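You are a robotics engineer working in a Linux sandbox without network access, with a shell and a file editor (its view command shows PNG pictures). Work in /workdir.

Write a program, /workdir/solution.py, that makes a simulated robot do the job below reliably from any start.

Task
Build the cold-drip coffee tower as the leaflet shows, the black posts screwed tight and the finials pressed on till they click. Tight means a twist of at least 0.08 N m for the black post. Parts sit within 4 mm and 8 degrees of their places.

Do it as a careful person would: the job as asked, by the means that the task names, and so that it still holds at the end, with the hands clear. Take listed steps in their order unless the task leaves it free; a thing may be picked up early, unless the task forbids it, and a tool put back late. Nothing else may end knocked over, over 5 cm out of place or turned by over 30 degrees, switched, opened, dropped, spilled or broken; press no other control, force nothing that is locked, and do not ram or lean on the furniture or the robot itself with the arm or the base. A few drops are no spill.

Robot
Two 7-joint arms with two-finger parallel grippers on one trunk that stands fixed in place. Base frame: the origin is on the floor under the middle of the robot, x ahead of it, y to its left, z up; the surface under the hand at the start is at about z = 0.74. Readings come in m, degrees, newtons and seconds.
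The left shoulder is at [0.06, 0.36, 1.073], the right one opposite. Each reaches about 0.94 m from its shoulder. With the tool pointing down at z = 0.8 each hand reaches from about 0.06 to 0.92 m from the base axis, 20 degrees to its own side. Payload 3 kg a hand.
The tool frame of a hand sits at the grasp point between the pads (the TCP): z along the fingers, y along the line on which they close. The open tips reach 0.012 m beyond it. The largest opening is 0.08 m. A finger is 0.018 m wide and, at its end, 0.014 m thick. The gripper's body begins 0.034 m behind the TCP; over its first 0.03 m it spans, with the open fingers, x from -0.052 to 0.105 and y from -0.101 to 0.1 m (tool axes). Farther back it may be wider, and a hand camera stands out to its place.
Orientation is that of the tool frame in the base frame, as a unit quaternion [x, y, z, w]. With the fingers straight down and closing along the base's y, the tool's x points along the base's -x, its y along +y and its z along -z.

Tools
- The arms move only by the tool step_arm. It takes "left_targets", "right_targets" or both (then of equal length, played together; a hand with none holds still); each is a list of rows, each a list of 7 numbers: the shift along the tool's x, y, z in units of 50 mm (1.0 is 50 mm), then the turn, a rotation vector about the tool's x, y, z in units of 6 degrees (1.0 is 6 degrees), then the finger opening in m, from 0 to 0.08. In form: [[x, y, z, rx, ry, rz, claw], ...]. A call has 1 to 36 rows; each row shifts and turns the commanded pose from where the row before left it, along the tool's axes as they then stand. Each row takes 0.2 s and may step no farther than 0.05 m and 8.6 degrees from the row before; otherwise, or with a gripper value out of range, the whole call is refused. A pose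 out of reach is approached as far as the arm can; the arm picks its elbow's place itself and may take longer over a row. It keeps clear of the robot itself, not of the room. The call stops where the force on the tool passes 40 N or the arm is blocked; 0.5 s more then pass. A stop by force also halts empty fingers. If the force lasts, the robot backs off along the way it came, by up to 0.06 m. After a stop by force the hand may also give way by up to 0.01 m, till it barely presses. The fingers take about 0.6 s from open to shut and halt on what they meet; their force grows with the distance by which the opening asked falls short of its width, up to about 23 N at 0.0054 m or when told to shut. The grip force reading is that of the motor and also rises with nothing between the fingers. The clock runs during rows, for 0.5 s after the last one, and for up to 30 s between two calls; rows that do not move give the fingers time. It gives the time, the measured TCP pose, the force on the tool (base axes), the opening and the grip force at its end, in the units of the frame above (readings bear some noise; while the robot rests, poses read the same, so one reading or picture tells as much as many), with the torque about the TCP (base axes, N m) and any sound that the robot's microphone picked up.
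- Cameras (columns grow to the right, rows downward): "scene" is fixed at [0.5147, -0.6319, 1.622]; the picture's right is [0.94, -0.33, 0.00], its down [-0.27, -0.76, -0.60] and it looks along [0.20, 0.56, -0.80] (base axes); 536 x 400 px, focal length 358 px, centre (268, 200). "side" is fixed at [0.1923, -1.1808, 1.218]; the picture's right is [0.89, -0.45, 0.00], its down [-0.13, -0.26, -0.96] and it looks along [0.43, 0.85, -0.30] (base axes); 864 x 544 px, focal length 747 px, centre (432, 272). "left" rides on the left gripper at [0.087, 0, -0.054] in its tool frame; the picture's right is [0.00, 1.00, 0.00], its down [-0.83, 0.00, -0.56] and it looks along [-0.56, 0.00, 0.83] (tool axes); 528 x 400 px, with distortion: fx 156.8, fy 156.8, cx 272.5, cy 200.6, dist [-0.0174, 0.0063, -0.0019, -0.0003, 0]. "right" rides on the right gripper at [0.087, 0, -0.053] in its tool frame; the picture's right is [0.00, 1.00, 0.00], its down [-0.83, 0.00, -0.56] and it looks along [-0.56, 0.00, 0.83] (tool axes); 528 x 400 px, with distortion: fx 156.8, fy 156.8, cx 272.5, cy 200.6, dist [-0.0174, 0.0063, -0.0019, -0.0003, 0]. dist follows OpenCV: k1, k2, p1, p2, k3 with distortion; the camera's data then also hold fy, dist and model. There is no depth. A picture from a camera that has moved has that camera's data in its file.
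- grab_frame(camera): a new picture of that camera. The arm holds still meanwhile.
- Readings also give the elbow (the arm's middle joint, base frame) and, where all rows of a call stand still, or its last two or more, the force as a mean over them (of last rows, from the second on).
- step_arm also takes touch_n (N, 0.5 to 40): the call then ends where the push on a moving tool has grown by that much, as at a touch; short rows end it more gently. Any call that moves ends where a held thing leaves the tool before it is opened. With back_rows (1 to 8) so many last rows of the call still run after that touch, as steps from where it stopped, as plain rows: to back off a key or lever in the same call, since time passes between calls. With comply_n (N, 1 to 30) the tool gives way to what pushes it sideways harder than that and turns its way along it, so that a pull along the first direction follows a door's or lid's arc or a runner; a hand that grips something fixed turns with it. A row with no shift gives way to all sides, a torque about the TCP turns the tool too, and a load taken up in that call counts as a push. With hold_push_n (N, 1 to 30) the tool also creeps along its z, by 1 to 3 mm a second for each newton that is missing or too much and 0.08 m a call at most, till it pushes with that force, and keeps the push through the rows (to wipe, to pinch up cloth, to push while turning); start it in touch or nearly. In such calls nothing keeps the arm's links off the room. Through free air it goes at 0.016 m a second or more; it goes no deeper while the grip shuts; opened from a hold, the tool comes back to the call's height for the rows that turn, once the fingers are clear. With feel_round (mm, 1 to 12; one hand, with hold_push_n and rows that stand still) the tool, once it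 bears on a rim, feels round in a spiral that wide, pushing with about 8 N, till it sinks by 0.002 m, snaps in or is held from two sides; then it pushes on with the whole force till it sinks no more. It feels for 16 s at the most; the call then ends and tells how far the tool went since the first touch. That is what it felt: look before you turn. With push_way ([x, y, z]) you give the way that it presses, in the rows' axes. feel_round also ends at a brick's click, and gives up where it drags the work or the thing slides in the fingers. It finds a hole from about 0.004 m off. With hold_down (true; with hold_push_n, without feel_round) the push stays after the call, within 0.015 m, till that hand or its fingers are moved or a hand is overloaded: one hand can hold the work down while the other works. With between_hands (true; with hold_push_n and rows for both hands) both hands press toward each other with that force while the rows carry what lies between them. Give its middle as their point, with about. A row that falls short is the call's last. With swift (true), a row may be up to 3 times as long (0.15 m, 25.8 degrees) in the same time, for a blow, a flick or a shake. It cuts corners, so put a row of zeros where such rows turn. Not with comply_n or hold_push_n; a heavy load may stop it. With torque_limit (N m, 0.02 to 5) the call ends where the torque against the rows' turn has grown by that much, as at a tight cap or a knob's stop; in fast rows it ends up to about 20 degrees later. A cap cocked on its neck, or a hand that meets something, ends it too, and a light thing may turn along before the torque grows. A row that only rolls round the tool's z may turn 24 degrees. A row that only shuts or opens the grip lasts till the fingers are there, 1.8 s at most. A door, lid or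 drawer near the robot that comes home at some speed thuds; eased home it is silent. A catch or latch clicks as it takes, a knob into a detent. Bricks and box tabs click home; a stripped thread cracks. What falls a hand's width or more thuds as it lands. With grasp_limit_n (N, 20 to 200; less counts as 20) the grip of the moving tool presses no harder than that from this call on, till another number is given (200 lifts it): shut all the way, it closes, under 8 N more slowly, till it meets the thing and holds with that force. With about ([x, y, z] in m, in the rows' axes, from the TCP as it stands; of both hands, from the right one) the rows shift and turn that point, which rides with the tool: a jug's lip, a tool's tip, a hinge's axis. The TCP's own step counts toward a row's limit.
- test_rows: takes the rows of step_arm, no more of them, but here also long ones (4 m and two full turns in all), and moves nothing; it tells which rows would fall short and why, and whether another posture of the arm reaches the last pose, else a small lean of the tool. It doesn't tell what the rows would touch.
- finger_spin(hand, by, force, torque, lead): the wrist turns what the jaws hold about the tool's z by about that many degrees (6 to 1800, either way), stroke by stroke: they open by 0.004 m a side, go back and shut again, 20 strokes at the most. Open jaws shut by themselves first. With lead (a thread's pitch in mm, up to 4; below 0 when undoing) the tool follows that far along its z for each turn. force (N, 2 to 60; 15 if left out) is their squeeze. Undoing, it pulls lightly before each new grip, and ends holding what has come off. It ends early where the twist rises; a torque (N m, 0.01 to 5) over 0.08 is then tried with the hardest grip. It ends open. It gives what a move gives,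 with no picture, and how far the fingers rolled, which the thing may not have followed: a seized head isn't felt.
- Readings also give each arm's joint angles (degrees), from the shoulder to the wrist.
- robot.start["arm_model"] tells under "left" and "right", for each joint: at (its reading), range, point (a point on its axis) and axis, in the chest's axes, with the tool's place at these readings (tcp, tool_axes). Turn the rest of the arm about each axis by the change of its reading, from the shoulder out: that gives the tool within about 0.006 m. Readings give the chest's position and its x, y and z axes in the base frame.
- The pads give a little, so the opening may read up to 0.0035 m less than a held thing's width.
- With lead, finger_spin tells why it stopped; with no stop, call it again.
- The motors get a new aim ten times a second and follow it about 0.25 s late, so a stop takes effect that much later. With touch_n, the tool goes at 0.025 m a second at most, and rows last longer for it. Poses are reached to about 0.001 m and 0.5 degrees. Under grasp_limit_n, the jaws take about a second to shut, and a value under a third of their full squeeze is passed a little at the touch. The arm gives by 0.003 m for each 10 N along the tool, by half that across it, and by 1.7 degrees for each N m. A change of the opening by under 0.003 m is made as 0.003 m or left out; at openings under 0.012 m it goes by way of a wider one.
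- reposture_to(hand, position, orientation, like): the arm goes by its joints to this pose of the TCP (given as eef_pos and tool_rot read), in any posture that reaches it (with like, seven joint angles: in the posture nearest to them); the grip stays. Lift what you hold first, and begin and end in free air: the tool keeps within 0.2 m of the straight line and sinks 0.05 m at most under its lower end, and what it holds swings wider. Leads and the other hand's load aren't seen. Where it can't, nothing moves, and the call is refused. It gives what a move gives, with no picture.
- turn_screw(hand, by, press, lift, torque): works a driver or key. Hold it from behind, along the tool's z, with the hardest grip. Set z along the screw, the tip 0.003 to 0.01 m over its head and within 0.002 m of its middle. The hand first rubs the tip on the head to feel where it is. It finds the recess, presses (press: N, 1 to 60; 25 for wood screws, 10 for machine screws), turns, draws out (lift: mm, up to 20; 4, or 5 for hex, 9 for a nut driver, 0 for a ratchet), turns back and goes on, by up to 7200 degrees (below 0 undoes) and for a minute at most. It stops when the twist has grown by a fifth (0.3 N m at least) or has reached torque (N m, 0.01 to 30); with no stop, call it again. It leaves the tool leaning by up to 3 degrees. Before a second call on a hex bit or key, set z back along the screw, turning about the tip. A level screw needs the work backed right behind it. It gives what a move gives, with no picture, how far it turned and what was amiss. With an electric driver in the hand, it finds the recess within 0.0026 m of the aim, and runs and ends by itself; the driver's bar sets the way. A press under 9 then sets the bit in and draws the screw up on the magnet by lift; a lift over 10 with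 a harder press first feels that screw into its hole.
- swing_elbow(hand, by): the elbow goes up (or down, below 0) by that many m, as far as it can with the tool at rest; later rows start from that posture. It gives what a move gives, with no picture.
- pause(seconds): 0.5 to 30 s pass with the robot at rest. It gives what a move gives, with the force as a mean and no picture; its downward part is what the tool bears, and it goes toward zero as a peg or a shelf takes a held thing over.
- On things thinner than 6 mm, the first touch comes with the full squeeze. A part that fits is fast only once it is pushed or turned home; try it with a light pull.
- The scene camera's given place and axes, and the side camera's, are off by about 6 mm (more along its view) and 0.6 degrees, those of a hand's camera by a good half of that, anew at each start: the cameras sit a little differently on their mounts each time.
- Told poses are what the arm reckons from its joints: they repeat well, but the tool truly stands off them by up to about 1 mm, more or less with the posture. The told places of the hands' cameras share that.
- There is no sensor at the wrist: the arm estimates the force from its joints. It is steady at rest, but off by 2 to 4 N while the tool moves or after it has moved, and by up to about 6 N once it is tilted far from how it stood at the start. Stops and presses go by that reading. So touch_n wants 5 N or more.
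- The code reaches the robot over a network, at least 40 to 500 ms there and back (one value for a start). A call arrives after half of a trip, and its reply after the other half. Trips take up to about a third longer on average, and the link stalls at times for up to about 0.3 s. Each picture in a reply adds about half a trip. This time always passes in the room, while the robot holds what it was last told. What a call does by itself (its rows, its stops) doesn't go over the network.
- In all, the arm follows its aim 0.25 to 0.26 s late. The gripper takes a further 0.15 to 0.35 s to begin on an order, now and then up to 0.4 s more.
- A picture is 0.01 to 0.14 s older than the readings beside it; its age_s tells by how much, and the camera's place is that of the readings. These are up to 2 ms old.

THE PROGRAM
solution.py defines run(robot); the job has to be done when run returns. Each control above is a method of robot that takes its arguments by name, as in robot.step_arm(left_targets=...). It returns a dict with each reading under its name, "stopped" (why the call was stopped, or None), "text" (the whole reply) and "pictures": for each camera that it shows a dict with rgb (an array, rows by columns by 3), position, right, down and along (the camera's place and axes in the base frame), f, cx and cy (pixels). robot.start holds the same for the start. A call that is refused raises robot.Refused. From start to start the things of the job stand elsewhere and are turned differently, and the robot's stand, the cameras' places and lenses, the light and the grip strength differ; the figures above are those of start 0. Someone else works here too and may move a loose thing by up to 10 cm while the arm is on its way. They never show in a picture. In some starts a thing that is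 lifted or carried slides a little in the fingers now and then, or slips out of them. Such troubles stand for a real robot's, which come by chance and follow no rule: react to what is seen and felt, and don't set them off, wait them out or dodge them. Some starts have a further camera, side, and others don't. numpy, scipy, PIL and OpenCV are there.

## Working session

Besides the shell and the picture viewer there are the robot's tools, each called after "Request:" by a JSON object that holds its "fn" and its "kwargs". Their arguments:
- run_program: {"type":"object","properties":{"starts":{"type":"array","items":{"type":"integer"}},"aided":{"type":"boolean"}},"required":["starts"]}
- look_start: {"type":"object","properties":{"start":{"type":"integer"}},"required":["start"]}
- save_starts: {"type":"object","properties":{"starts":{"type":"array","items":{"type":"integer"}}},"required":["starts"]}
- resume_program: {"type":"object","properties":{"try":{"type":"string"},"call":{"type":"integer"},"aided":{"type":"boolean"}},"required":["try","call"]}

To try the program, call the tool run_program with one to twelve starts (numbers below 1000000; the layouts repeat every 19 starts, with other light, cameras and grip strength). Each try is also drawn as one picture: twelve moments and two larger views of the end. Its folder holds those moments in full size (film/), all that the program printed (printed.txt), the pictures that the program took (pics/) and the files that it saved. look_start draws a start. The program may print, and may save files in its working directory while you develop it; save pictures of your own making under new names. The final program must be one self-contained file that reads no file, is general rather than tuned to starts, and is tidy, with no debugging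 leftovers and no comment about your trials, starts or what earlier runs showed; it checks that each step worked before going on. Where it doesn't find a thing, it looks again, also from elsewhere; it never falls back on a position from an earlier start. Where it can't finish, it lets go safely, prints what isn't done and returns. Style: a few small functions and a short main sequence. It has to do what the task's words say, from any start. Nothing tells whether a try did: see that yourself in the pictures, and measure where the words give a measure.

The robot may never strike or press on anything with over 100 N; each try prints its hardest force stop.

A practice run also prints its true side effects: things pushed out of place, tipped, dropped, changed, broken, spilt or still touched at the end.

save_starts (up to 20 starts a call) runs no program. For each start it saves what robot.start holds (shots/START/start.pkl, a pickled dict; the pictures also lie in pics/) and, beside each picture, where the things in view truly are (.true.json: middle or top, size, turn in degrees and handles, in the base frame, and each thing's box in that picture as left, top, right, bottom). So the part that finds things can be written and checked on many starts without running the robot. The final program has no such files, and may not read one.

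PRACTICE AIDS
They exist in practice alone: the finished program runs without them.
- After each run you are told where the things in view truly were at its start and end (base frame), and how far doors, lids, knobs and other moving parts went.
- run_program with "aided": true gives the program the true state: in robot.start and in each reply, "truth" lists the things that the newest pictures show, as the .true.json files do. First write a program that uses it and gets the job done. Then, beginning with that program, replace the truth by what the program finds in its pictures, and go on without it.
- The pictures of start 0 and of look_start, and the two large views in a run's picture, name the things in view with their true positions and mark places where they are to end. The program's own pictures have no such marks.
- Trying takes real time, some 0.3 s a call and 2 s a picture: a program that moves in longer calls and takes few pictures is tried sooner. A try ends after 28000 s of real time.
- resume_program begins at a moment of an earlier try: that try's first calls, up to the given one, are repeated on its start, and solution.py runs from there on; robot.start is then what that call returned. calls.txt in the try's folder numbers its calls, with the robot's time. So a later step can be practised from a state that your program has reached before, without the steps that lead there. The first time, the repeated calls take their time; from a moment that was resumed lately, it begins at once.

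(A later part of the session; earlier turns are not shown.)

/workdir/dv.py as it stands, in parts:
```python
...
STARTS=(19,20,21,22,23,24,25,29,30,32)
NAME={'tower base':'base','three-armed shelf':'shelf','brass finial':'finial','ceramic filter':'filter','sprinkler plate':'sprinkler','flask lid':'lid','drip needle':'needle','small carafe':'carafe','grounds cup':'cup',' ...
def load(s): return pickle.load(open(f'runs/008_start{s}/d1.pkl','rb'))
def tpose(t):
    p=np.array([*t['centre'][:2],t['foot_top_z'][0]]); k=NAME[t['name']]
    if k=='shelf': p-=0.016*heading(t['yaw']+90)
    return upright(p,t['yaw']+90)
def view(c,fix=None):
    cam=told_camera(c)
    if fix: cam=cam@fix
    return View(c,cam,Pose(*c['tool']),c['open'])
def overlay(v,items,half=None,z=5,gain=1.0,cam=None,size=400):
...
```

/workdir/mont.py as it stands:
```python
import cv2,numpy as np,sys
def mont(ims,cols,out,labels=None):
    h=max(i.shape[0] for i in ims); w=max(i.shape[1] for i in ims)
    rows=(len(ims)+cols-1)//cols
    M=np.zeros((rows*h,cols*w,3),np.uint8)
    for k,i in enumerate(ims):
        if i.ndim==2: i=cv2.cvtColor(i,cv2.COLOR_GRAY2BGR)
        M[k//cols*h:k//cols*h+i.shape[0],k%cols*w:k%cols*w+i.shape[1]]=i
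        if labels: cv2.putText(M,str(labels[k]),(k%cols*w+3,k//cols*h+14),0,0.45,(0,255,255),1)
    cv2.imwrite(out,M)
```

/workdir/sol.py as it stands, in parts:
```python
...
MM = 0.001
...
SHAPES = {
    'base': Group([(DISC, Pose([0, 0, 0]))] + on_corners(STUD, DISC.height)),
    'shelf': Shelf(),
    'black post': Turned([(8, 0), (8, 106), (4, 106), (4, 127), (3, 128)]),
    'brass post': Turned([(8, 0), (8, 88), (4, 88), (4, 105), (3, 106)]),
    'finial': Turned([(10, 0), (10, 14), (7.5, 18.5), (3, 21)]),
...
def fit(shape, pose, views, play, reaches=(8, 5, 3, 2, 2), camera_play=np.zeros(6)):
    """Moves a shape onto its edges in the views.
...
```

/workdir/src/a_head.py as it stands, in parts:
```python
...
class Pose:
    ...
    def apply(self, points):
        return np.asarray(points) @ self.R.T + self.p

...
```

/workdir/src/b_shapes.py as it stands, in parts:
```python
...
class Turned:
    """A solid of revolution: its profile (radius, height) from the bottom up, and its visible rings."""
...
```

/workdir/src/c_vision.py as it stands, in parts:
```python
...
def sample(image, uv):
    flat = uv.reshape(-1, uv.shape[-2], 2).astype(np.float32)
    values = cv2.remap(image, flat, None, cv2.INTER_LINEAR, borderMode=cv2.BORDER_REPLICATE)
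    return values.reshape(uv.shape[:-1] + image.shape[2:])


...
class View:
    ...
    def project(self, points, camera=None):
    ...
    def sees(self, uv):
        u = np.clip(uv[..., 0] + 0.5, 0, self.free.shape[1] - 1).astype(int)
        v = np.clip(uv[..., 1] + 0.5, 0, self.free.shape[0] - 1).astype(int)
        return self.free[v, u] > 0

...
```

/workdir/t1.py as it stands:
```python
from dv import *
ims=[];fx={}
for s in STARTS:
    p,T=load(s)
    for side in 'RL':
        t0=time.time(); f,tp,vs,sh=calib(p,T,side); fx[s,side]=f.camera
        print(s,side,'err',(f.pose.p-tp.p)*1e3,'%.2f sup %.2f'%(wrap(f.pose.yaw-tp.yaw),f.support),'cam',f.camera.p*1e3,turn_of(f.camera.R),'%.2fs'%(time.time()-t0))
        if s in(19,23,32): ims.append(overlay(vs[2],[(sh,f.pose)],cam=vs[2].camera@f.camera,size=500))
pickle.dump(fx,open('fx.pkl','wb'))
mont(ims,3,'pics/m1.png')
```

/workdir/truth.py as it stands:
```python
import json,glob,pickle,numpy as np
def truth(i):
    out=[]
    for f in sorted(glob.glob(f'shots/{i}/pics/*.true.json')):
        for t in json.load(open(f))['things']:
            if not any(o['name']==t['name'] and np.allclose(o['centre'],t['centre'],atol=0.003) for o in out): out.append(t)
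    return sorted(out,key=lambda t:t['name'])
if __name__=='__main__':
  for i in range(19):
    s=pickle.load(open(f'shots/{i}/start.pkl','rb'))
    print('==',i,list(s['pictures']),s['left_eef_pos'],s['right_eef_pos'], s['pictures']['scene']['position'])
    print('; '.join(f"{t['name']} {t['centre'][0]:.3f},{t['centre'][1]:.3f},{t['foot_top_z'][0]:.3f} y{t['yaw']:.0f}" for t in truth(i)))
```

View /workdir/start0/pics/000_side.png

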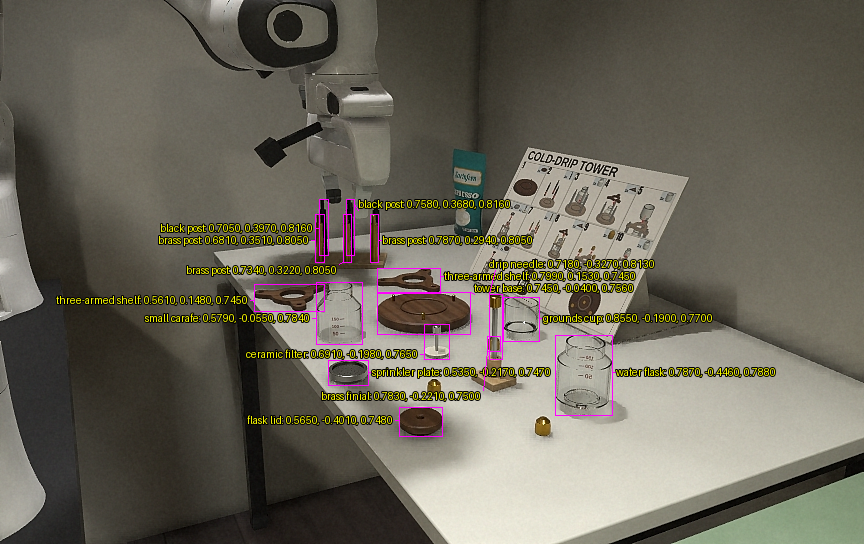

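```bash
cd /workdir && python truth.py | cut -c1-1200; ls runs pics
```

```text
== 0 ['scene', 'right', 'left', 'side'] [0.6389, 0.2155, 1.102] [0.5089, -0.299, 1.025] [ 0.5147 -0.6319  1.622 ]
black post 0.705,0.397,0.752 y-118; black post 0.758,0.368,0.752 y-118; brass finial 0.783,-0.221,0.740 y131; brass post 0.681,0.351,0.752 y-118; brass post 0.734,0.322,0.752 y-118; brass post 0.787,0.294,0.752 y-118; ceramic filter 0.691,-0.198,0.740 y110; drip needle 0.718,-0.327,0.752 y-82; flask lid 0.565,-0.401,0.740 y-80; grounds cup 0.855,-0.190,0.740 y39; small carafe 0.579,-0.055,0.740 y-22; sprinkler plate 0.535,-0.217,0.740 y-167; three-armed shelf 0.561,0.148,0.740 y175; three-armed shelf 0.799,0.153,0.740 y72; tower base 0.745,-0.040,0.740 y-86; water flask 0.787,-0.446,0.740 y136
== 1 ['scene', 'right', 'left', 'side'] [0.4056, 0.0631, 1.0511] [0.5026, -0.4448, 1.0213] [0.3758 0.4116 1.6897]
black post 0.773,0.307,0.752 y-99; black post 0.833,0.298,0.752 y-99; brass finial 0.733,-0.278,0.740 y-83; brass post 0.766,0.256,0.752 y-99; brass post 0.825,0.247,0.752 y-99; brass post 0.884,0.237,0.752 y-99; ceramic filter 0.553,-0.285,0.740 y-123; drip needle 0.695,-0.342,0.752 y-84; flask lid 0.564,-0.389,0.740 y28; grounds cup 0.674,-0.458,0.740 y-27; small carafe 0.579,-0.077,0.740 y75; sprinkler plate 0.892,-0.487,0.740 y-96; three-armed shelf 0.644,0.113,0.740 y74; three-armed shelf 0.828,0.079,0.740 y86; tower base 0.759,-0.125,0.740 y29; water flask 0.843,-0.312,0.740 y149
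== 2 ['scene', 'right', 'left', 'side'] [0.5199, 0.1764, 1.0649] [0.4716, -0.2234, 1.0549] [ 0.5534 -0.8356  1.4318]
black post 0.579,0.405,0.752 y-69; black post 0.635,0.426,0.752 y-69; brass finial 0.656,-0.282,0.740 y-140; brass post 0.597,0.356,0.752 y-69; brass post 0.653,0.377,0.752 y-69; brass post 0.709,0.399,0.752 y-69; ceramic filter 0.581,0.129,0.740 y-19; drip needle 0.757,-0.297,0.752 y-122; flask lid 0.889,-0.286,0.740 y-73; grounds cup 0.887,-0.398,0.740 y128; small carafe 0.877,-0.121,0.740 y-141; sprinkler plate 0.718,-0.196,0.740 y131; three-armed shelf 0.622,0.247,0.740 y5; three-armed shelf 0.854,0.199,0.740 y-155; tower base 0.681,-0.029,0.740 y7; water flask 0.598,-0.393,0.740 y-179
== 3 ['scene', 'right', 'left', 'side'] [0.4834, 0.1849, 1.085] [0.5908, -0.2445, 1.0309] [ 0.9703 -1.0771  1.6149]
black post 0.642,0.433,0.752 y-64; black post 0.696,0.460,0.752 y-64; brass finial 0.547,-0.272,0.740 y-154; brass post 0.665,0.387,0.752 y-64; brass post 0.718,0.413,0.752 y-64; brass post 0.772,0.439,0.752 y-64; ceramic filter 0.517,-0.176,0.740 y-87; drip needle 0.660,-0.233,0.752 y-86; flask lid 0.633,-0.352,0.740 y120; grounds cup 0.511,-0.344,0.740 y122; small carafe 0.823,-0.280,0.740 y-131; sprinkler plate 0.738,-0.123,0.740 y-168; three-armed shelf 0.523,0.068,0.740 y96; three-armed shelf 0.589,0.255,0.740 y-107; tower base 0.717,0.055,0.740 y170; water flask 0.769,-0.426,0.740 y147
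== 4 ['scene', 'right', 'left', 'side'] [0.5862, 0.1571, 1.0859] [0.5077, -0.2814, 1.025] [ 0.1644 -0.7414  1.4103]
black post 0.542,0.351,0.752 y-62; black post 0.595,0.379,0.752 y-62; brass finial 0.495,-0.276,0.740 y-97; brass post 0.566,0.305,0.752 y-62; brass post 0.619,0.334,0.752 y-62; brass post 0.672,0.362,0.752 y-62; ceramic filter 0.504,-0.159,0.740 y90; drip needle 0.667,-0.308,0.752 y-79; flask lid 0.623,-0.398,0.740 y95; grounds cup 0.804,-0.371,0.740 y-47; small carafe 0.799,-0.205,0.740 y-167; sprinkler plate 0.467,-0.415,0.740 y35; three-armed shelf 0.522,-0.007,0.740 y-164; three-armed shelf 0.739,0.161,0.740 y65; tower base 0.729,-0.042,0.740 y-102; water flask 0.603,-0.200,0.740 y94
== 5 ['scene', 'right', 'left', 'side'] [0.6595, 0.1629, 1.0068] [0.4843, -0.3174, 1.0529] [ 0.9944 -0.65    1.6668]
black post 0.611,0.278,0.752 y-63; black post 0.664,0.306,0.752 y-63; brass finial 0.442,-0.206,0.740 y-102; brass post 0.635,0.232,0.752 y-63; brass post 0.688,0.259,0.752 y-63; brass post 0.742,0.287,0.752 y-63; ceramic filter 0.502,-0.013,0.740 y-50; drip needle 0.675,-0.355,0.752 y-106; flask lid 0.894,-0.419,0.740 y-16; grounds cup 0.484,-0.499,0.740 y-88; small carafe 0.788,-0.246,0.740 y6; sprinkler plate 0.543,-0.201,0.740 y86; three-armed shelf 0.467,0.165,0.740 y75; three-armed shelf 0.751,0.110,0.740 y-95; tower base 0.681,-0.071,0.740 y-91; water flask 0.713,-0.614,0.740 y-175
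== 6 ['scene', 'right', 'left', 'side'] [0.6204, 0.223, 1.0531] [0.4382, -0.3256, 1.0485] [ 0.3985 -0.7576  1.5882]
black post 0.621,0.284,0.752 y-76; black post 0.679,0.299,0.752 y-76; brass finial 0.696,-0.213,0.740 y138; brass post 0.633,0.234,0.752 y-76; brass post 0.692,0.248,0.752 y-76; brass post 0.750,0.263,0.752 y-76; ceramic filter 0.644,-0.220,0.740 y0; drip needle 0.652,-0.340,0.752 y-80; flask lid 0.694,-0.576,0.740 y57; grounds cup 0.568,-0.416,0.740 y-67; small carafe 0.889,-0.294,0.740 y-150; sprinkler plate 0.582,-0.085,0.740 y49; three-armed shelf 0.638,0.122,0.740 y89; three-armed shelf 0.824,0.108,0.740 y-101; tower base 0.786,-0.080,0.740 y-92; water flask 0.808,-0.421,0.740 y5
== 7 ['scene', 'right', 'left', 'side'] [0.4947, 0.1701, 1.0136] [0.51, -0.1939, 1.0009] [ 0.4598 -0.8754  1.4789]
black post 0.643,0.363,0.752 y-66; black post 0.698,0.388,0.752 y-66; brass finial 0.600,-0.310,0.740 y-23; brass post 0.664,0.316,0.752 y-66; brass post 0.719,0.340,0.752 y-66; brass post 0.774,0.365,0.752 y-66; ceramic filter 0.475,-0.035,0.740 y149; drip needle 0.659,-0.313,0.752 y-94; flask lid 0.507,-0.175,0.740 y92; grounds cup 0.514,-0.483,0.740 y128; small carafe 0.676,-0.211,0.740 y-160; sprinkler plate 0.878,-0.332,0.740 y103; three-armed shelf 0.506,0.157,0.740 y-78; three-armed shelf 0.662,0.197,0.740 y-96; tower base 0.689,-0.051,0.740 y-89; water flask 0.746,-0.501,0.740 y61
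== 8 ['scene', 'right', 'left', 'side'] [0.6081, 0.1009, 1.0606] [0.4658, -0.3552, 1.0937] [ 1.0204 -0.9053  1.8563]
black post 0.720,0.381,0.752 y-107; black post 0.778,0.364,0.752 y-107; brass finial 0.542,-0.026,0.740 y-138; brass post 0.705,0.331,0.752 y-107; brass post 0.763,0.314,0.752 y-107; brass post 0.820,0.297,0.752 y-107; ceramic filter 0.675,-0.433,0.740 y-119; drip needle 0.663,-0.207,0.752 y-95; flask lid 0.563,-0.330,0.740 y-96; grounds cup 0.799,-0.462,0.740 y30; small carafe 0.747,-0.206,0.740 y8; sprinkler plate 0.775,-0.339,0.740 y-52; three-armed shelf 0.570,0.176,0.740 y-84; three-armed shelf 0.757,0.165,0.740 y-100; tower base 0.680,-0.049,0.740 y-86; water flask 0.587,-0.532,0.740 y-72
== 9 ['scene', 'right', 'left', 'side'] [0.6366, 0.1116, 1.0607] [0.5531, -0.2902, 1.0405] [ 0.0049 -0.7537  1.4172]
black post 0.568,0.323,0.752 y-70; black post 0.624,0.343,0.752 y-70; brass finial 0.636,-0.236,0.740 y-72; brass post 0.585,0.274,0.752 y-70; brass post 0.642,0.294,0.752 y-70; brass post 0.698,0.314,0.752 y-70; ceramic filter 0.773,-0.144,0.740 y-68; drip needle 0.523,-0.351,0.752 y-103; flask lid 0.815,-0.360,0.740 y81; grounds cup 0.618,-0.485,0.740 y171; small carafe 0.717,-0.262,0.740 y-169; sprinkler plate 0.467,-0.066,0.740 y31; three-armed shelf 0.483,0.106,0.740 y-123; three-armed shelf 0.689,0.148,0.740 y-164; tower base 0.630,-0.100,0.740 y-95; water flask 0.502,-0.592,0.740 y26
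== 10 ['scene', 'right', 'left', 'side'] [0.5253, 0.2433, 1.0649] [0.5345, -0.3013, 1.0342] [ 0.6044 -0.912   1.4244]
black post 0.641,0.356,0.752 y-58; black post 0.692,0.388,0.752 y-58; brass finial 0.682,-0.430,0.740 y86; brass post 0.669,0.312,0.752 y-58; brass post 0.720,0.344,0.752 y-58; brass post 0.770,0.377,0.752 y-58; ceramic filter 0.891,-0.033,0.740 y138; drip needle 0.637,-0.199,0.752 y-109; flask lid 0.644,-0.306,0.740 y180; grounds cup 0.906,-0.374,0.740 y-132; small carafe 0.589,-0.099,0.740 y112; sprinkler plate 0.859,-0.254,0.740 y-120; three-armed shelf 0.654,0.177,0.740 y111; three-armed shelf 0.833,0.164,0.740 y-15; tower base 0.750,-0.046,0.740 y-85; water flask 0.748,-0.546,0.740 y168
== 11 ['scene', 'right', 'left', 'side'] [0.4798, 0.0721, 1.0242] [0.367, -0.3586, 1.0384] [ 0.527  -0.8845  1.6024]
black post 0.652,0.256,0.752 y-78; black post 0.710,0.268,0.752 y-78; brass finial 0.616,-0.067,0.740 y-98; brass post 0.662,0.205,0.752 y-78; brass post 0.721,0.218,0.752 y-78; brass post 0.780,0.230,0.752 y-78; ceramic filter 0.618,-0.275,0.740 y-97; drip needle 0.794,-0.398,0.752 y-109; flask lid 0.556,-0.455,0.740 y32; grounds cup 0.590,-0.160,0.740 y-98; small carafe 0.909,-0.420,0.740 y-157; sprinkler plate 0.542,-0.297,0.740 y3; three-armed shelf 0.575,0.075,0.740 y-100; three-armed shelf 0.787,0.069,0.740 y-124; tower base 0.775,-0.199,0.740 y152; water flask 0.888,-0.593,0.740 y122
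== 12 ['scene', 'right', 'left', 'side'] [0.5821, 0.3309, 1.0455] [0.653, -0.237, 1.0243] [ 0.2256 -0.7524  1.8483]
black post 0.475,0.448,0.752 y-73; black post 0.532,0.466,0.752 y-73; brass finial 0.492,-0.282,0.740 y-112; brass post 0.490,0.399,0.752 y-73; brass post 0.547,0.416,0.752 y-73; brass post 0.605,0.433,0.752 y-73; ceramic filter 0.610,-0.290,0.740 y142; drip needle 0.602,-0.142,0.752 y-87; flask lid 0.519,-0.136,0.740 y2; grounds cup 0.704,-0.242,0.740 y-178; small carafe 0.733,-0.116,0.740 y-41; sprinkler plate 0.434,-0.150,0.740 y80; three-armed shelf 0.457,0.243,0.740 y70; three-armed shelf 0.686,0.246,0.740 y-72; tower base 0.667,0.052,0.740 y-84; water flask 0.579,-0.379,0.740 y-6
== 13 ['scene', 'right', 'left', 'side'] [0.4891, 0.2513, 1.0511] [0.5207, -0.2659, 1.0571] [0.9154 0.4386 1.6705]
black post 0.533,0.456,0.752 y-108; black post 0.590,0.437,0.752 y-108; brass finial 0.604,0.169,0.740 y20; brass post 0.516,0.407,0.752 y-108; brass post 0.573,0.388,0.752 y-108; brass post 0.630,0.369,0.752 y-108; ceramic filter 0.509,-0.073,0.740 y-45; drip needle 0.519,-0.184,0.752 y-71; flask lid 0.715,-0.360,0.740 y86; grounds cup 0.500,-0.412,0.740 y-77; small carafe 0.670,-0.170,0.740 y-101; sprinkler plate 0.810,-0.315,0.740 y-179; three-armed shelf 0.442,0.109,0.740 y74; three-armed shelf 0.739,0.222,0.740 y131; tower base 0.680,0.002,0.740 y-100; water flask 0.518,-0.299,0.740 y163
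== 14 ['scene', 'right', 'left', 'side'] [0.4817, 0.054, 1.0173] [0.4569, -0.3104, 1.0129] [ 0.6239 -0.6771  1.6835]
black post 0.632,0.355,0.752 y-102; black post 0.691,0.343,0.752 y-102; brass finial 0.538,-0.289,0.740 y52; brass post 0.621,0.304,0.752 y-102; brass post 0.679,0.292,0.752 y-102; brass post 0.738,0.279,0.752 y-102; ceramic filter 0.664,-0.484,0.740 y178; drip needle 0.597,-0.366,0.752 y-87; flask lid 0.548,-0.459,0.740 y163; grounds cup 0.716,-0.278,0.740 y-76; small carafe 0.433,-0.329,0.740 y-7; sprinkler plate 0.435,-0.177,0.740 y75; three-armed shelf 0.431,0.003,0.740 y-161; three-armed shelf 0.639,0.116,0.740 y-14; tower base 0.656,-0.090,0.740 y102; water flask 0.771,-0.484,0.740 y65
== 15 ['scene', 'right', 'left', 'side'] [0.6135, 0.0222, 1.0934] [0.3951, -0.3667, 1.0235] [ 0.1113 -0.9681  1.8384]
black post 0.615,0.328,0.752 y-78; black post 0.674,0.340,0.752 y-78; brass finial 0.474,-0.215,0.740 y98; brass post 0.626,0.277,0.752 y-78; brass post 0.684,0.289,0.752 y-78; brass post 0.743,0.301,0.752 y-78; ceramic filter 0.436,-0.381,0.740 y142; drip needle 0.561,-0.307,0.752 y-52; flask lid 0.453,-0.152,0.740 y-19; grounds cup 0.525,-0.436,0.740 y123; small carafe 0.712,-0.374,0.740 y-116; sprinkler plate 0.784,-0.170,0.740 y21; three-armed shelf 0.525,0.095,0.740 y35; three-armed shelf 0.722,0.098,0.740 y136; tower base 0.602,-0.107,0.740 y3; water flask 0.650,-0.554,0.740 y114
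== 16 ['scene', 'right', 'left', 'side'] [0.5379, 0.1794, 1.0672] [0.4876, -0.3079, 1.0057] [ 1.013  -0.5314  1.6709]
black post 0.711,0.367,0.752 y-107; black post 0.768,0.349,0.752 y-107; brass finial 0.535,0.026,0.740 y-46; brass post 0.695,0.317,0.752 y-107; brass post 0.753,0.300,0.752 y-107; brass post 0.810,0.282,0.752 y-107; ceramic filter 0.853,-0.150,0.740 y-136; drip needle 0.680,-0.280,0.752 y-84; flask lid 0.717,-0.488,0.740 y74; grounds cup 0.712,-0.374,0.740 y-5; small carafe 0.647,-0.180,0.740 y-92; sprinkler plate 0.510,-0.444,0.740 y66; three-armed shelf 0.539,0.267,0.740 y-85; three-armed shelf 0.732,0.147,0.740 y171; tower base 0.692,-0.029,0.740 y-86; water flask 0.530,-0.143,0.740 y-120
== 17 ['scene', 'right', 'left', 'side'] [0.6089, 0.1344, 1.0811] [0.4816, -0.3776, 1.0055] [ 0.9244 -0.6658  1.6356]
black post 0.580,0.361,0.752 y-128; black post 0.627,0.324,0.752 y-128; brass finial 0.438,-0.288,0.740 y11; brass post 0.548,0.320,0.752 y-128; brass post 0.595,0.283,0.752 y-128; brass post 0.642,0.246,0.752 y-128; ceramic filter 0.574,-0.309,0.740 y-42; drip needle 0.578,-0.408,0.752 y-67; flask lid 0.617,-0.530,0.740 y-4; grounds cup 0.692,-0.425,0.740 y-56; small carafe 0.730,-0.298,0.740 y87; sprinkler plate 0.488,-0.522,0.740 y37; three-armed shelf 0.503,0.113,0.740 y88; three-armed shelf 0.726,0.109,0.740 y-180; tower base 0.644,-0.120,0.740 y-171; water flask 0.733,-0.529,0.740 y-24
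== 18 ['scene', 'right', 'left', 'side'] [0.6301, 0.2039, 1.0448] [0.5029, -0.283, 1.0472] [ 0.7036 -0.8365  1.4651]
black post 0.697,0.317,0.752 y-98; black post 0.756,0.309,0.752 y-98; brass finial 0.637,-0.152,0.740 y-8; brass post 0.690,0.266,0.752 y-98; brass post 0.749,0.258,0.752 y-98; brass post 0.809,0.250,0.752 y-98; ceramic filter 0.550,-0.210,0.740 y-128; drip needle 0.779,-0.307,0.752 y-51; flask lid 0.660,-0.439,0.740 y-90; grounds cup 0.593,-0.302,0.740 y105; small carafe 0.888,-0.406,0.740 y11; sprinkler plate 0.766,-0.465,0.740 y-172; three-armed shelf 0.553,0.315,0.740 y18; three-armed shelf 0.637,0.074,0.740 y155; tower base 0.808,-0.124,0.740 y-82; water flask 0.556,-0.409,0.740 y-144
pics:
m1.png
m2.png

runs:
002_start1
003_start15
004_start15
005_start15
006_start15
006_start34
006_start53
008_start19
008_start20
008_start21
008_start22
008_start23
008_start24
008_start25
008_start29
008_start30
008_start32
```

```bash
cd /workdir && python t1.py
```

```text
19 R err [-1.75  0.85 -0.01] -0.24 sup 0.86 cam [-1.83  4.2   2.92] [-0.25 -0.01  0.09] 0.16s
19 L err [0.39 0.28 0.01] -0.37 sup 0.84 cam [-0.92  2.    5.36] [-0.11  0.11  0.11] 0.10s
20 R err [ 1.83  0.44 -0.01] -0.05 sup 0.84 cam [3.11 3.01 1.13] [ 0.06  0.15 -0.06] 0.14s
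20 L err [-0.01 -0.87 -0.02] -0.14 sup 0.84 cam [-0.99  2.51 -0.83] [-0.27  0.22  0.19] 0.10s
21 R err [ 0.77 -1.93 -0.  ] -0.52 sup 0.87 cam [-2.09 -0.44 -1.06] [-0.18 -0.    0.14] 0.15s
21 L err [-1.83 -0.5  -0.  ] -0.01 sup 0.75 cam [ 1.05 -3.81 -5.02] [-0.02  0.4   0.21] 0.10s
22 R err [ 0.5  -1.21 -0.02] -0.09 sup 0.80 cam [ 0.68  2.95 -0.5 ] [-0.02  0.38  0.24] 0.14s
22 L err [-0.61  0.68 -0.03] 0.16 sup 0.78 cam [-0.87  0.45 -5.46] [-0.04 -0.14 -0.05] 0.09s
23 R err [-1.91  0.14 -0.04] 0.23 sup 0.79 cam [-1.06  1.9  -6.39] [-0.02  0.09  0.12] 0.14s
23 L err [ 0.61  1.45 -0.  ] -0.13 sup 0.86 cam [3.22 1.51 1.12] [-0.04  0.29  0.05] 0.10s
24 R err [-1.27 -2.15 -0.  ] -0.14 sup 0.87 cam [0.56 3.45 4.03] [-0.32  0.07 -0.  ] 0.14s
24 L err [-0.58  0.27 -0.04] -0.56 sup 0.83 cam [ 1.03  4.84 -2.51] [-0.37  0.08 -0.04] 0.10s
25 R err [-1.52  0.68 -0.02] -0.04 sup 0.79 cam [ 1.41  3.7  -0.72] [-0.16  0.1  -0.03] 0.15s
25 L err [0.45 0.68 0.04] -0.21 sup 0.80 cam [-1.61 -3.96  3.28] [-0.37 -0.02  0.06] 0.10s
29 R err [ 0.82  2.74 -0.04] -0.37 sup 0.86 cam [-0.45  3.02 -4.46] [ 0.15 -0.01 -0.02] 0.15s
29 L err [ 0.6  -0.41 -0.  ] -0.07 sup 0.84 cam [ 0.05 -1.68 -2.41] [-0.63  0.37  0.25] 0.10s
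30 R err [-0.63 -1.81 -0.01] -0.41 sup 0.84 cam [ 0.25  2.62 -0.14] [-0.18 -0.05 -0.06] 0.15s
30 L err [-0.33  1.15  0.  ] -0.40 sup 0.80 cam [1.64 1.64 2.72] [-0.11  0.13 -0.01] 0.10s
32 R err [-1.67 -1.06  0.06] 0.32 sup 0.85 cam [ 2.07 -1.32 11.5 ] [ 0.14 -0.06 -0.14] 0.14s
32 L err [ 0.23  0.69 -0.01] 0.63 sup 0.87 cam [0.26 3.6  2.03] [-0.17 -0.01 -0.05] 0.10s
```

```bash
cd /workdir && cat > t2.py <<'E'
from dv import *
ims=[]
for s,k in ((19,'sR3'),(21,'sR4'),(24,'sR0'),(29,'sL0'),(30,'sR1'),(32,'sR3')):
    p,T=load(s); ims.append(p[k]['rgb'][...,::-1])
mont(ims,3,'pics/m1.png')
E
python t2.py
```

```text
(no output)
```

View /workdir/pics/m1.png

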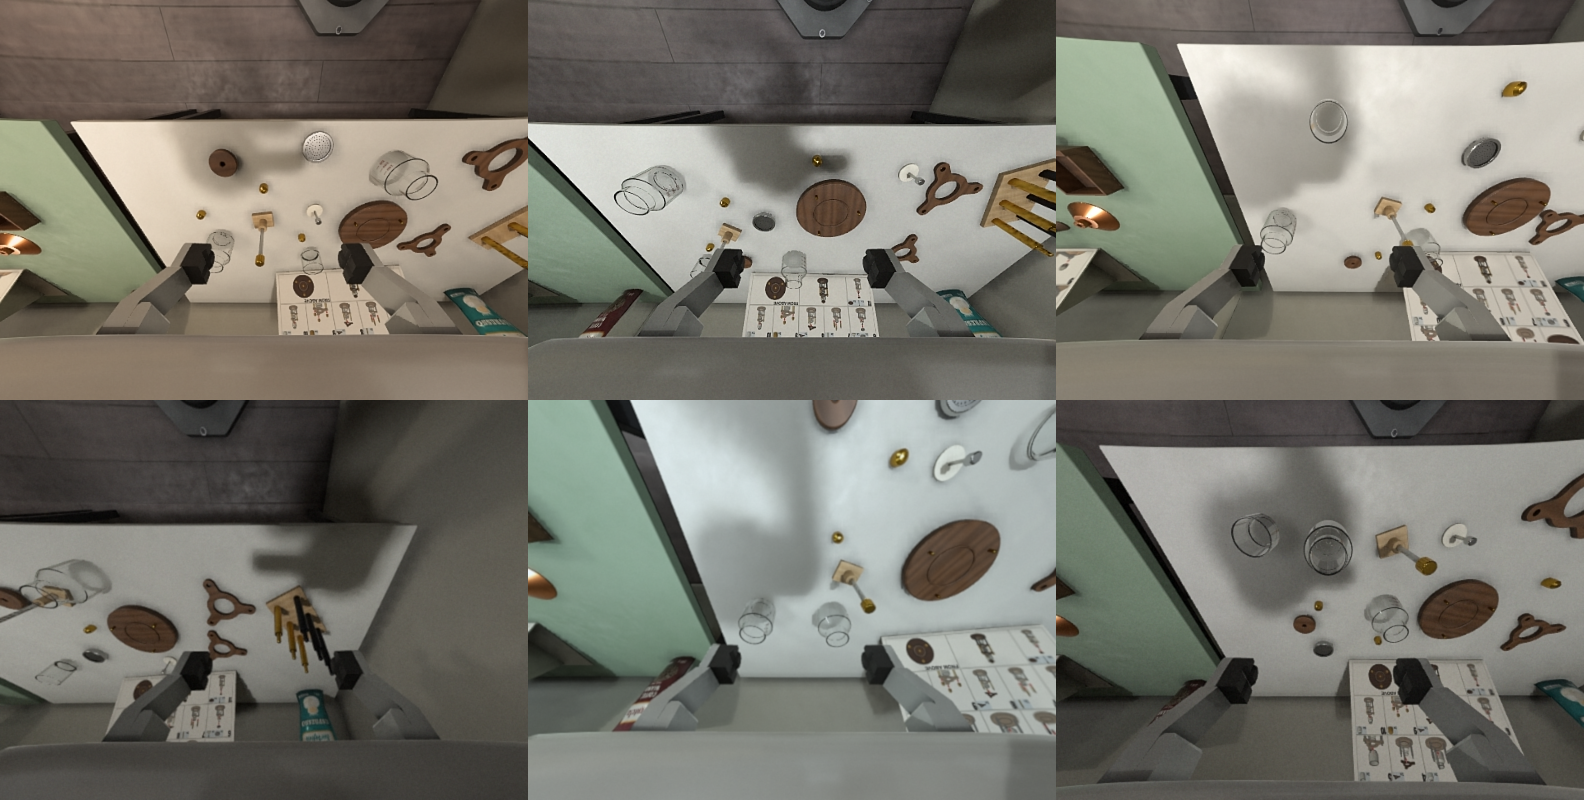

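```bash
cd /workdir && cat > t2.py <<'E'
from dv import *
fx=pickle.load(open('fx.pkl','rb'))
S={}
for s in STARTS:
    p,T=load(s)
    vs=[view(c,fx[s,k[1]]) for k,c in p.items() if k[0]=='s' and k[1] in 'RL']
    for t in T:
        k=NAME[t['name']]; q=tpose(t)
        pts={'base':[(.02,0,.02),(-.055,0,.02)],'shelf':[(.04,0,.01)],'lid':[(.015,0,.016)],'finial':[(0,0,.012)],'needle':[(0,0,.115)],'brass post':[(0,0,.05),(0,0,.08)],'black post':[(0,0,.09)],'filter':[(.012,0,.005)],'sprinkler':[(0,0,.01)]}.get(k,[])
        items=[(k,q.apply(x)) for x in pts]
        if k=='needle': items.append(('stand',q.apply((.012,.012,0))))
        if k=='base': items+= [('floor',np.array([0.3,-0.2,.74])),('floor',np.array([0.32,0.1,.74]))]
        for kk,x in items:
            for v in sorted(vs,key=lambda v:np.linalg.norm(v.camera.p-x))[:3]:
                uv=v.project(x[None])
                if v.sees(uv)[0]: S.setdefault(kk,[]).append(sample(v.rgb,uv)[0])
for k,a in S.items():
    a=np.array(a); r,g,b=a.T
    print(k.ljust(11),len(a),'r',np.percentile(r,[3,50,97]),'g/r',np.percentile(g/r,[3,50,97]),'b/r',np.percentile(b/r,[3,50,97]))
ims=[];lab=[]
for s in (19,22):
  p,T=load(s)
  for t in T:
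    k=t['name']
    if k+'_0' in p and not any(l==(s,k) for l in lab):
        sd=p[k+'_0']['side'][0].upper()
        if k=='brass post': t=[t for t in T if t['name']==k][1]
        vs=[view(p[k+'_%d'%i],fx[s,sd]) for i in (0,1)]
        sh=SHAPES[NAME[k]]
        f=fit(sh,tpose(t),vs,[5*MM,5*MM,0,0,0,0])
        print(s,k,(f.pose.p-tpose(t).p)*1e3,'%.2f'%f.support)
        ims.append(overlay(vs[0],[(sh,f.pose)],size=320)); lab.append((s,k))
mont(ims,5,'pics/m1.png',lab)
E
python t2.py
```

```text
base        60 r [0.19 0.48 0.61] g/r [0.65 0.75 0.83] b/r [0.4  0.59 0.75]
shelf       55 r [0.18 0.48 0.69] g/r [0.64 0.74 0.88] b/r [0.4  0.58 0.84]
brass post  166 r [0.2  0.49 0.75] g/r [0.59 0.72 0.8 ] b/r [0.01 0.2  0.43]
filter      26 r [0.46 1.06 1.23] g/r [0.96 0.98 1.01] b/r [0.87 0.95 1.  ]
sprinkler   26 r [0.25 0.4  1.24] g/r [0.95 0.99 1.01] b/r [0.85 0.96 1.05]
lid         27 r [0.33 0.47 0.7 ] g/r [0.7  0.77 0.85] b/r [0.49 0.64 0.8 ]
needle      29 r [0.3  0.57 0.99] g/r [0.69 0.76 0.84] b/r [0.06 0.24 0.39]
stand       29 r [0.26 0.8  0.91] g/r [0.79 0.86 0.9 ] b/r [0.53 0.68 0.77]
black post  49 r [0.04 0.1  0.21] g/r [0.77 0.96 1.08] b/r [0.63 0.92 1.11]
finial      27 r [0.43 0.78 1.25] g/r [0.72 0.81 0.95] b/r [0.08 0.34 0.71]
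19 brass post [-0.36  0.38  0.  ] 0.73
19 small carafe [-1.29  0.41  0.  ] 0.56
19 grounds cup [-1.98  1.01  0.  ] 0.95
19 ceramic filter [-1.44  0.11  0.  ] 0.68
19 sprinkler plate [-1.79 -0.01  0.  ] 0.63
19 water flask [-0.91  0.27  0.  ] 0.66
19 flask lid [-1.18  0.15  0.  ] 0.79
19 drip needle [-1.79  0.05  0.  ] 0.66
19 black post [ 1.08 -0.43  0.  ] 0.64
19 brass finial [-0.48  0.1   0.  ] 0.66
22 brass post [-0.01  0.19  0.  ] 0.54
22 small carafe [ 1.47 -1.71  0.  ] 0.55
22 grounds cup [ 1.9 -2.5  0. ] 0.63
22 ceramic filter [ 1.44 -2.71  0.  ] 0.45
22 sprinkler plate [ 1.35 -1.59  0.  ] 0.41
22 water flask [ 1.65 -2.06  0.  ] 0.59
22 flask lid [ 1.27 -1.72  0.  ] 0.86
22 drip needle [-0.05 -2.43  0.  ] 0.52
22 black post [-0.54  0.16  0.  ] 0.55
22 brass finial [ 0.48 -2.23  0.  ] 0.50
```

View /workdir/pics/m1.png

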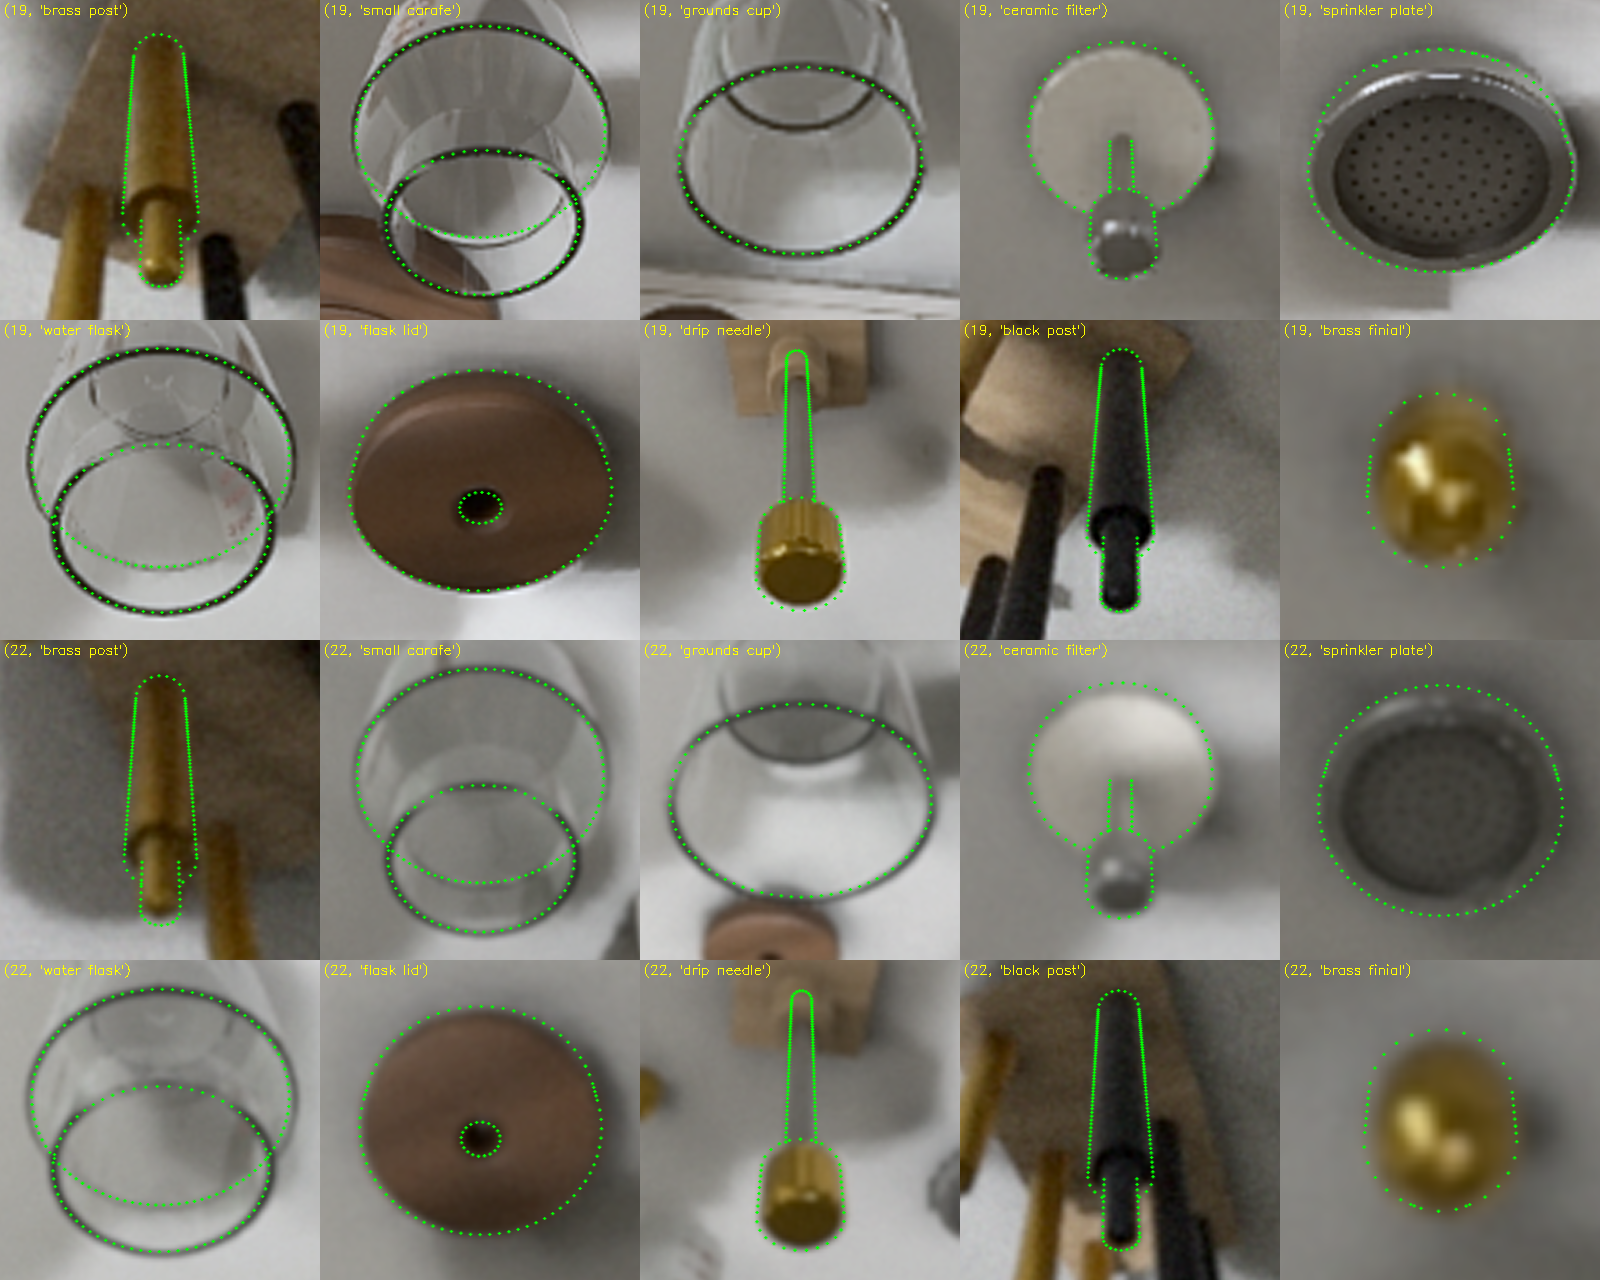

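```bash
cd /workdir && cat > t3.py <<'E'
from dv import *
import sys
fx=pickle.load(open('fx.pkl','rb'))
D={}
for s in STARTS:
    p,T=load(s)
    for k in {t['name'] for t in T}:
        if k+'_0' in p:
            t=[t for t in T if t['name']==k][1 if k=='brass post' else 0]
            sd=p[k+'_0']['side'][0].upper()
            vs=[view(p[k+'_%d'%i],fx[s,sd]) for i in (0,1)]
            q=tpose(t)
            oth=[view(c,fx[s,sd]) for kk,c in p.items() if kk!='scene' and c['side'][0].upper()==sd and not kk.startswith(k) and np.linalg.norm(c['position']-q.p)<0.27]
            D.setdefault(NAME[k],[]).append((q,vs+oth[:3]))
P={
'black post':(lambda r,h,rp,H:Turned([(r,0),(r,h),(rp,h),(rp,H-2),(rp-1.5,H)]),[8,106,4,128]),
'brass post':(lambda r,h,rp,H:Turned([(r,0),(r,h),(rp,h),(rp,H-2),(rp-1.5,H)]),[8,88,4,106]),
'finial':(lambda r,h,r2,h2,r3:Turned([(r,0),(r,h),(r2,h2),(r3,21)]),[10,14,7.5,18.5,3]),
'filter':(lambda r,h,a,b,c:Turned([(r,0),(r,h),(2.4,h),(2.4,b),(a,b),(a,c)]),[20.5,5,6,37,49]),
'sprinkler':(lambda a,b,c,d,e:Turned([(a,0),(a,b),(c,b),(c,d)],rings=[(e,d)]),[26,6,29,15,25]),
'lid':(lambda a,b,c,d,e,f:Turned([(a,0),(a,b),(c,b),(c,d)],rings=[(e,f)]),[23,6,28,15.5,4.5,15]),
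'needle':(lambda a,b,c,d:Turned([(1.5,0),(a,5),(a,b),(c,b),(c,d)]),[3.7,107,9,123]),
'carafe':(lambda a,b,c,d:Turned([(38,0),(38,51),(24,70),(24,88)],rings=[(a,b),(c,d)],glass=True),[23,88,37,51]),
'cup':(lambda a,b:Turned([(24.2,0),(24.2,14),(29,14),(29,60)],rings=[(a,b)],glass=True),[28,60]),
'flask':(lambda a,b,c,d:Turned([(36,0),(36,68),(26,80),(26,96)],rings=[(a,b),(c,d)],glass=True),[25,96,35,68]),
}
for k in sys.argv[1:]:
    mk,x=P[k]; x=np.array(x,float)
    poses=[q for q,_ in D[k]]
    def score(x):
        sh=mk(*x); return np.mean([fit(sh,q,vs,[3*MM,3*MM,0,0,0,0],(2.5,2)).support for q,(_,vs) in zip(poses,D[k])])
    poses=[fit(mk(*x),q,vs,[5*MM,5*MM,0,0,0,0]).pose for q,vs in D[k]]
    b0=best=score(x)
    for step in (1,.5,.5,.25):
        for i in range(len(x)):
            for sg in (1,-1):
                moved_=False
                while True:
                    y=x.copy(); y[i]+=sg*step; c=score(y)
                    if c>best+3e-4: best,x,moved_=c,y,True
                    else: break
                if moved_: break
    print(k,x,'%.3f -> %.3f'%(b0,best),flush=True)
E
(python t3.py 'black post' 'brass post' finial filter cup & python t3.py sprinkler lid needle carafe flask; wait)
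```

```text
black post [  7.5 105.5   4.  129. ] 0.654 -> 0.742
brass post [  7.5   87.     3.75 107.  ] 0.620 -> 0.705
finial [ 9.   16.25  8.5  18.5   3.  ] 0.531 -> 0.756
filter [19.75  8.25  6.   38.5  49.  ] 0.541 -> 0.598
cup [27.75 61.5 ] 0.705 -> 0.806bash:  2186 Killed                     python t3.py sprinkler lid needle carafe flask
```

```bash
cd /workdir && sed -i "s/        if k+'_0' in p:/        if k+'_0' in p and NAME[k] in sys.argv:/" t3.py && (python t3.py sprinkler lid & python t3.py needle carafe flask; wait)
```

```text
needle [  3.95 109.     8.75 122.5 ] 0.499 -> 0.543
sprinkler [22.75  7.5  28.5  16.75 23.5 ] 0.478 -> 0.653
carafe [22.75 89.75 37.25 54.75] 0.347 -> 0.479
flask [25.  97.5 35.  72. ] 0.485 -> 0.702
lid [18.   8.  28.  16.   4.5 15. ] 0.751 -> 0.829
```

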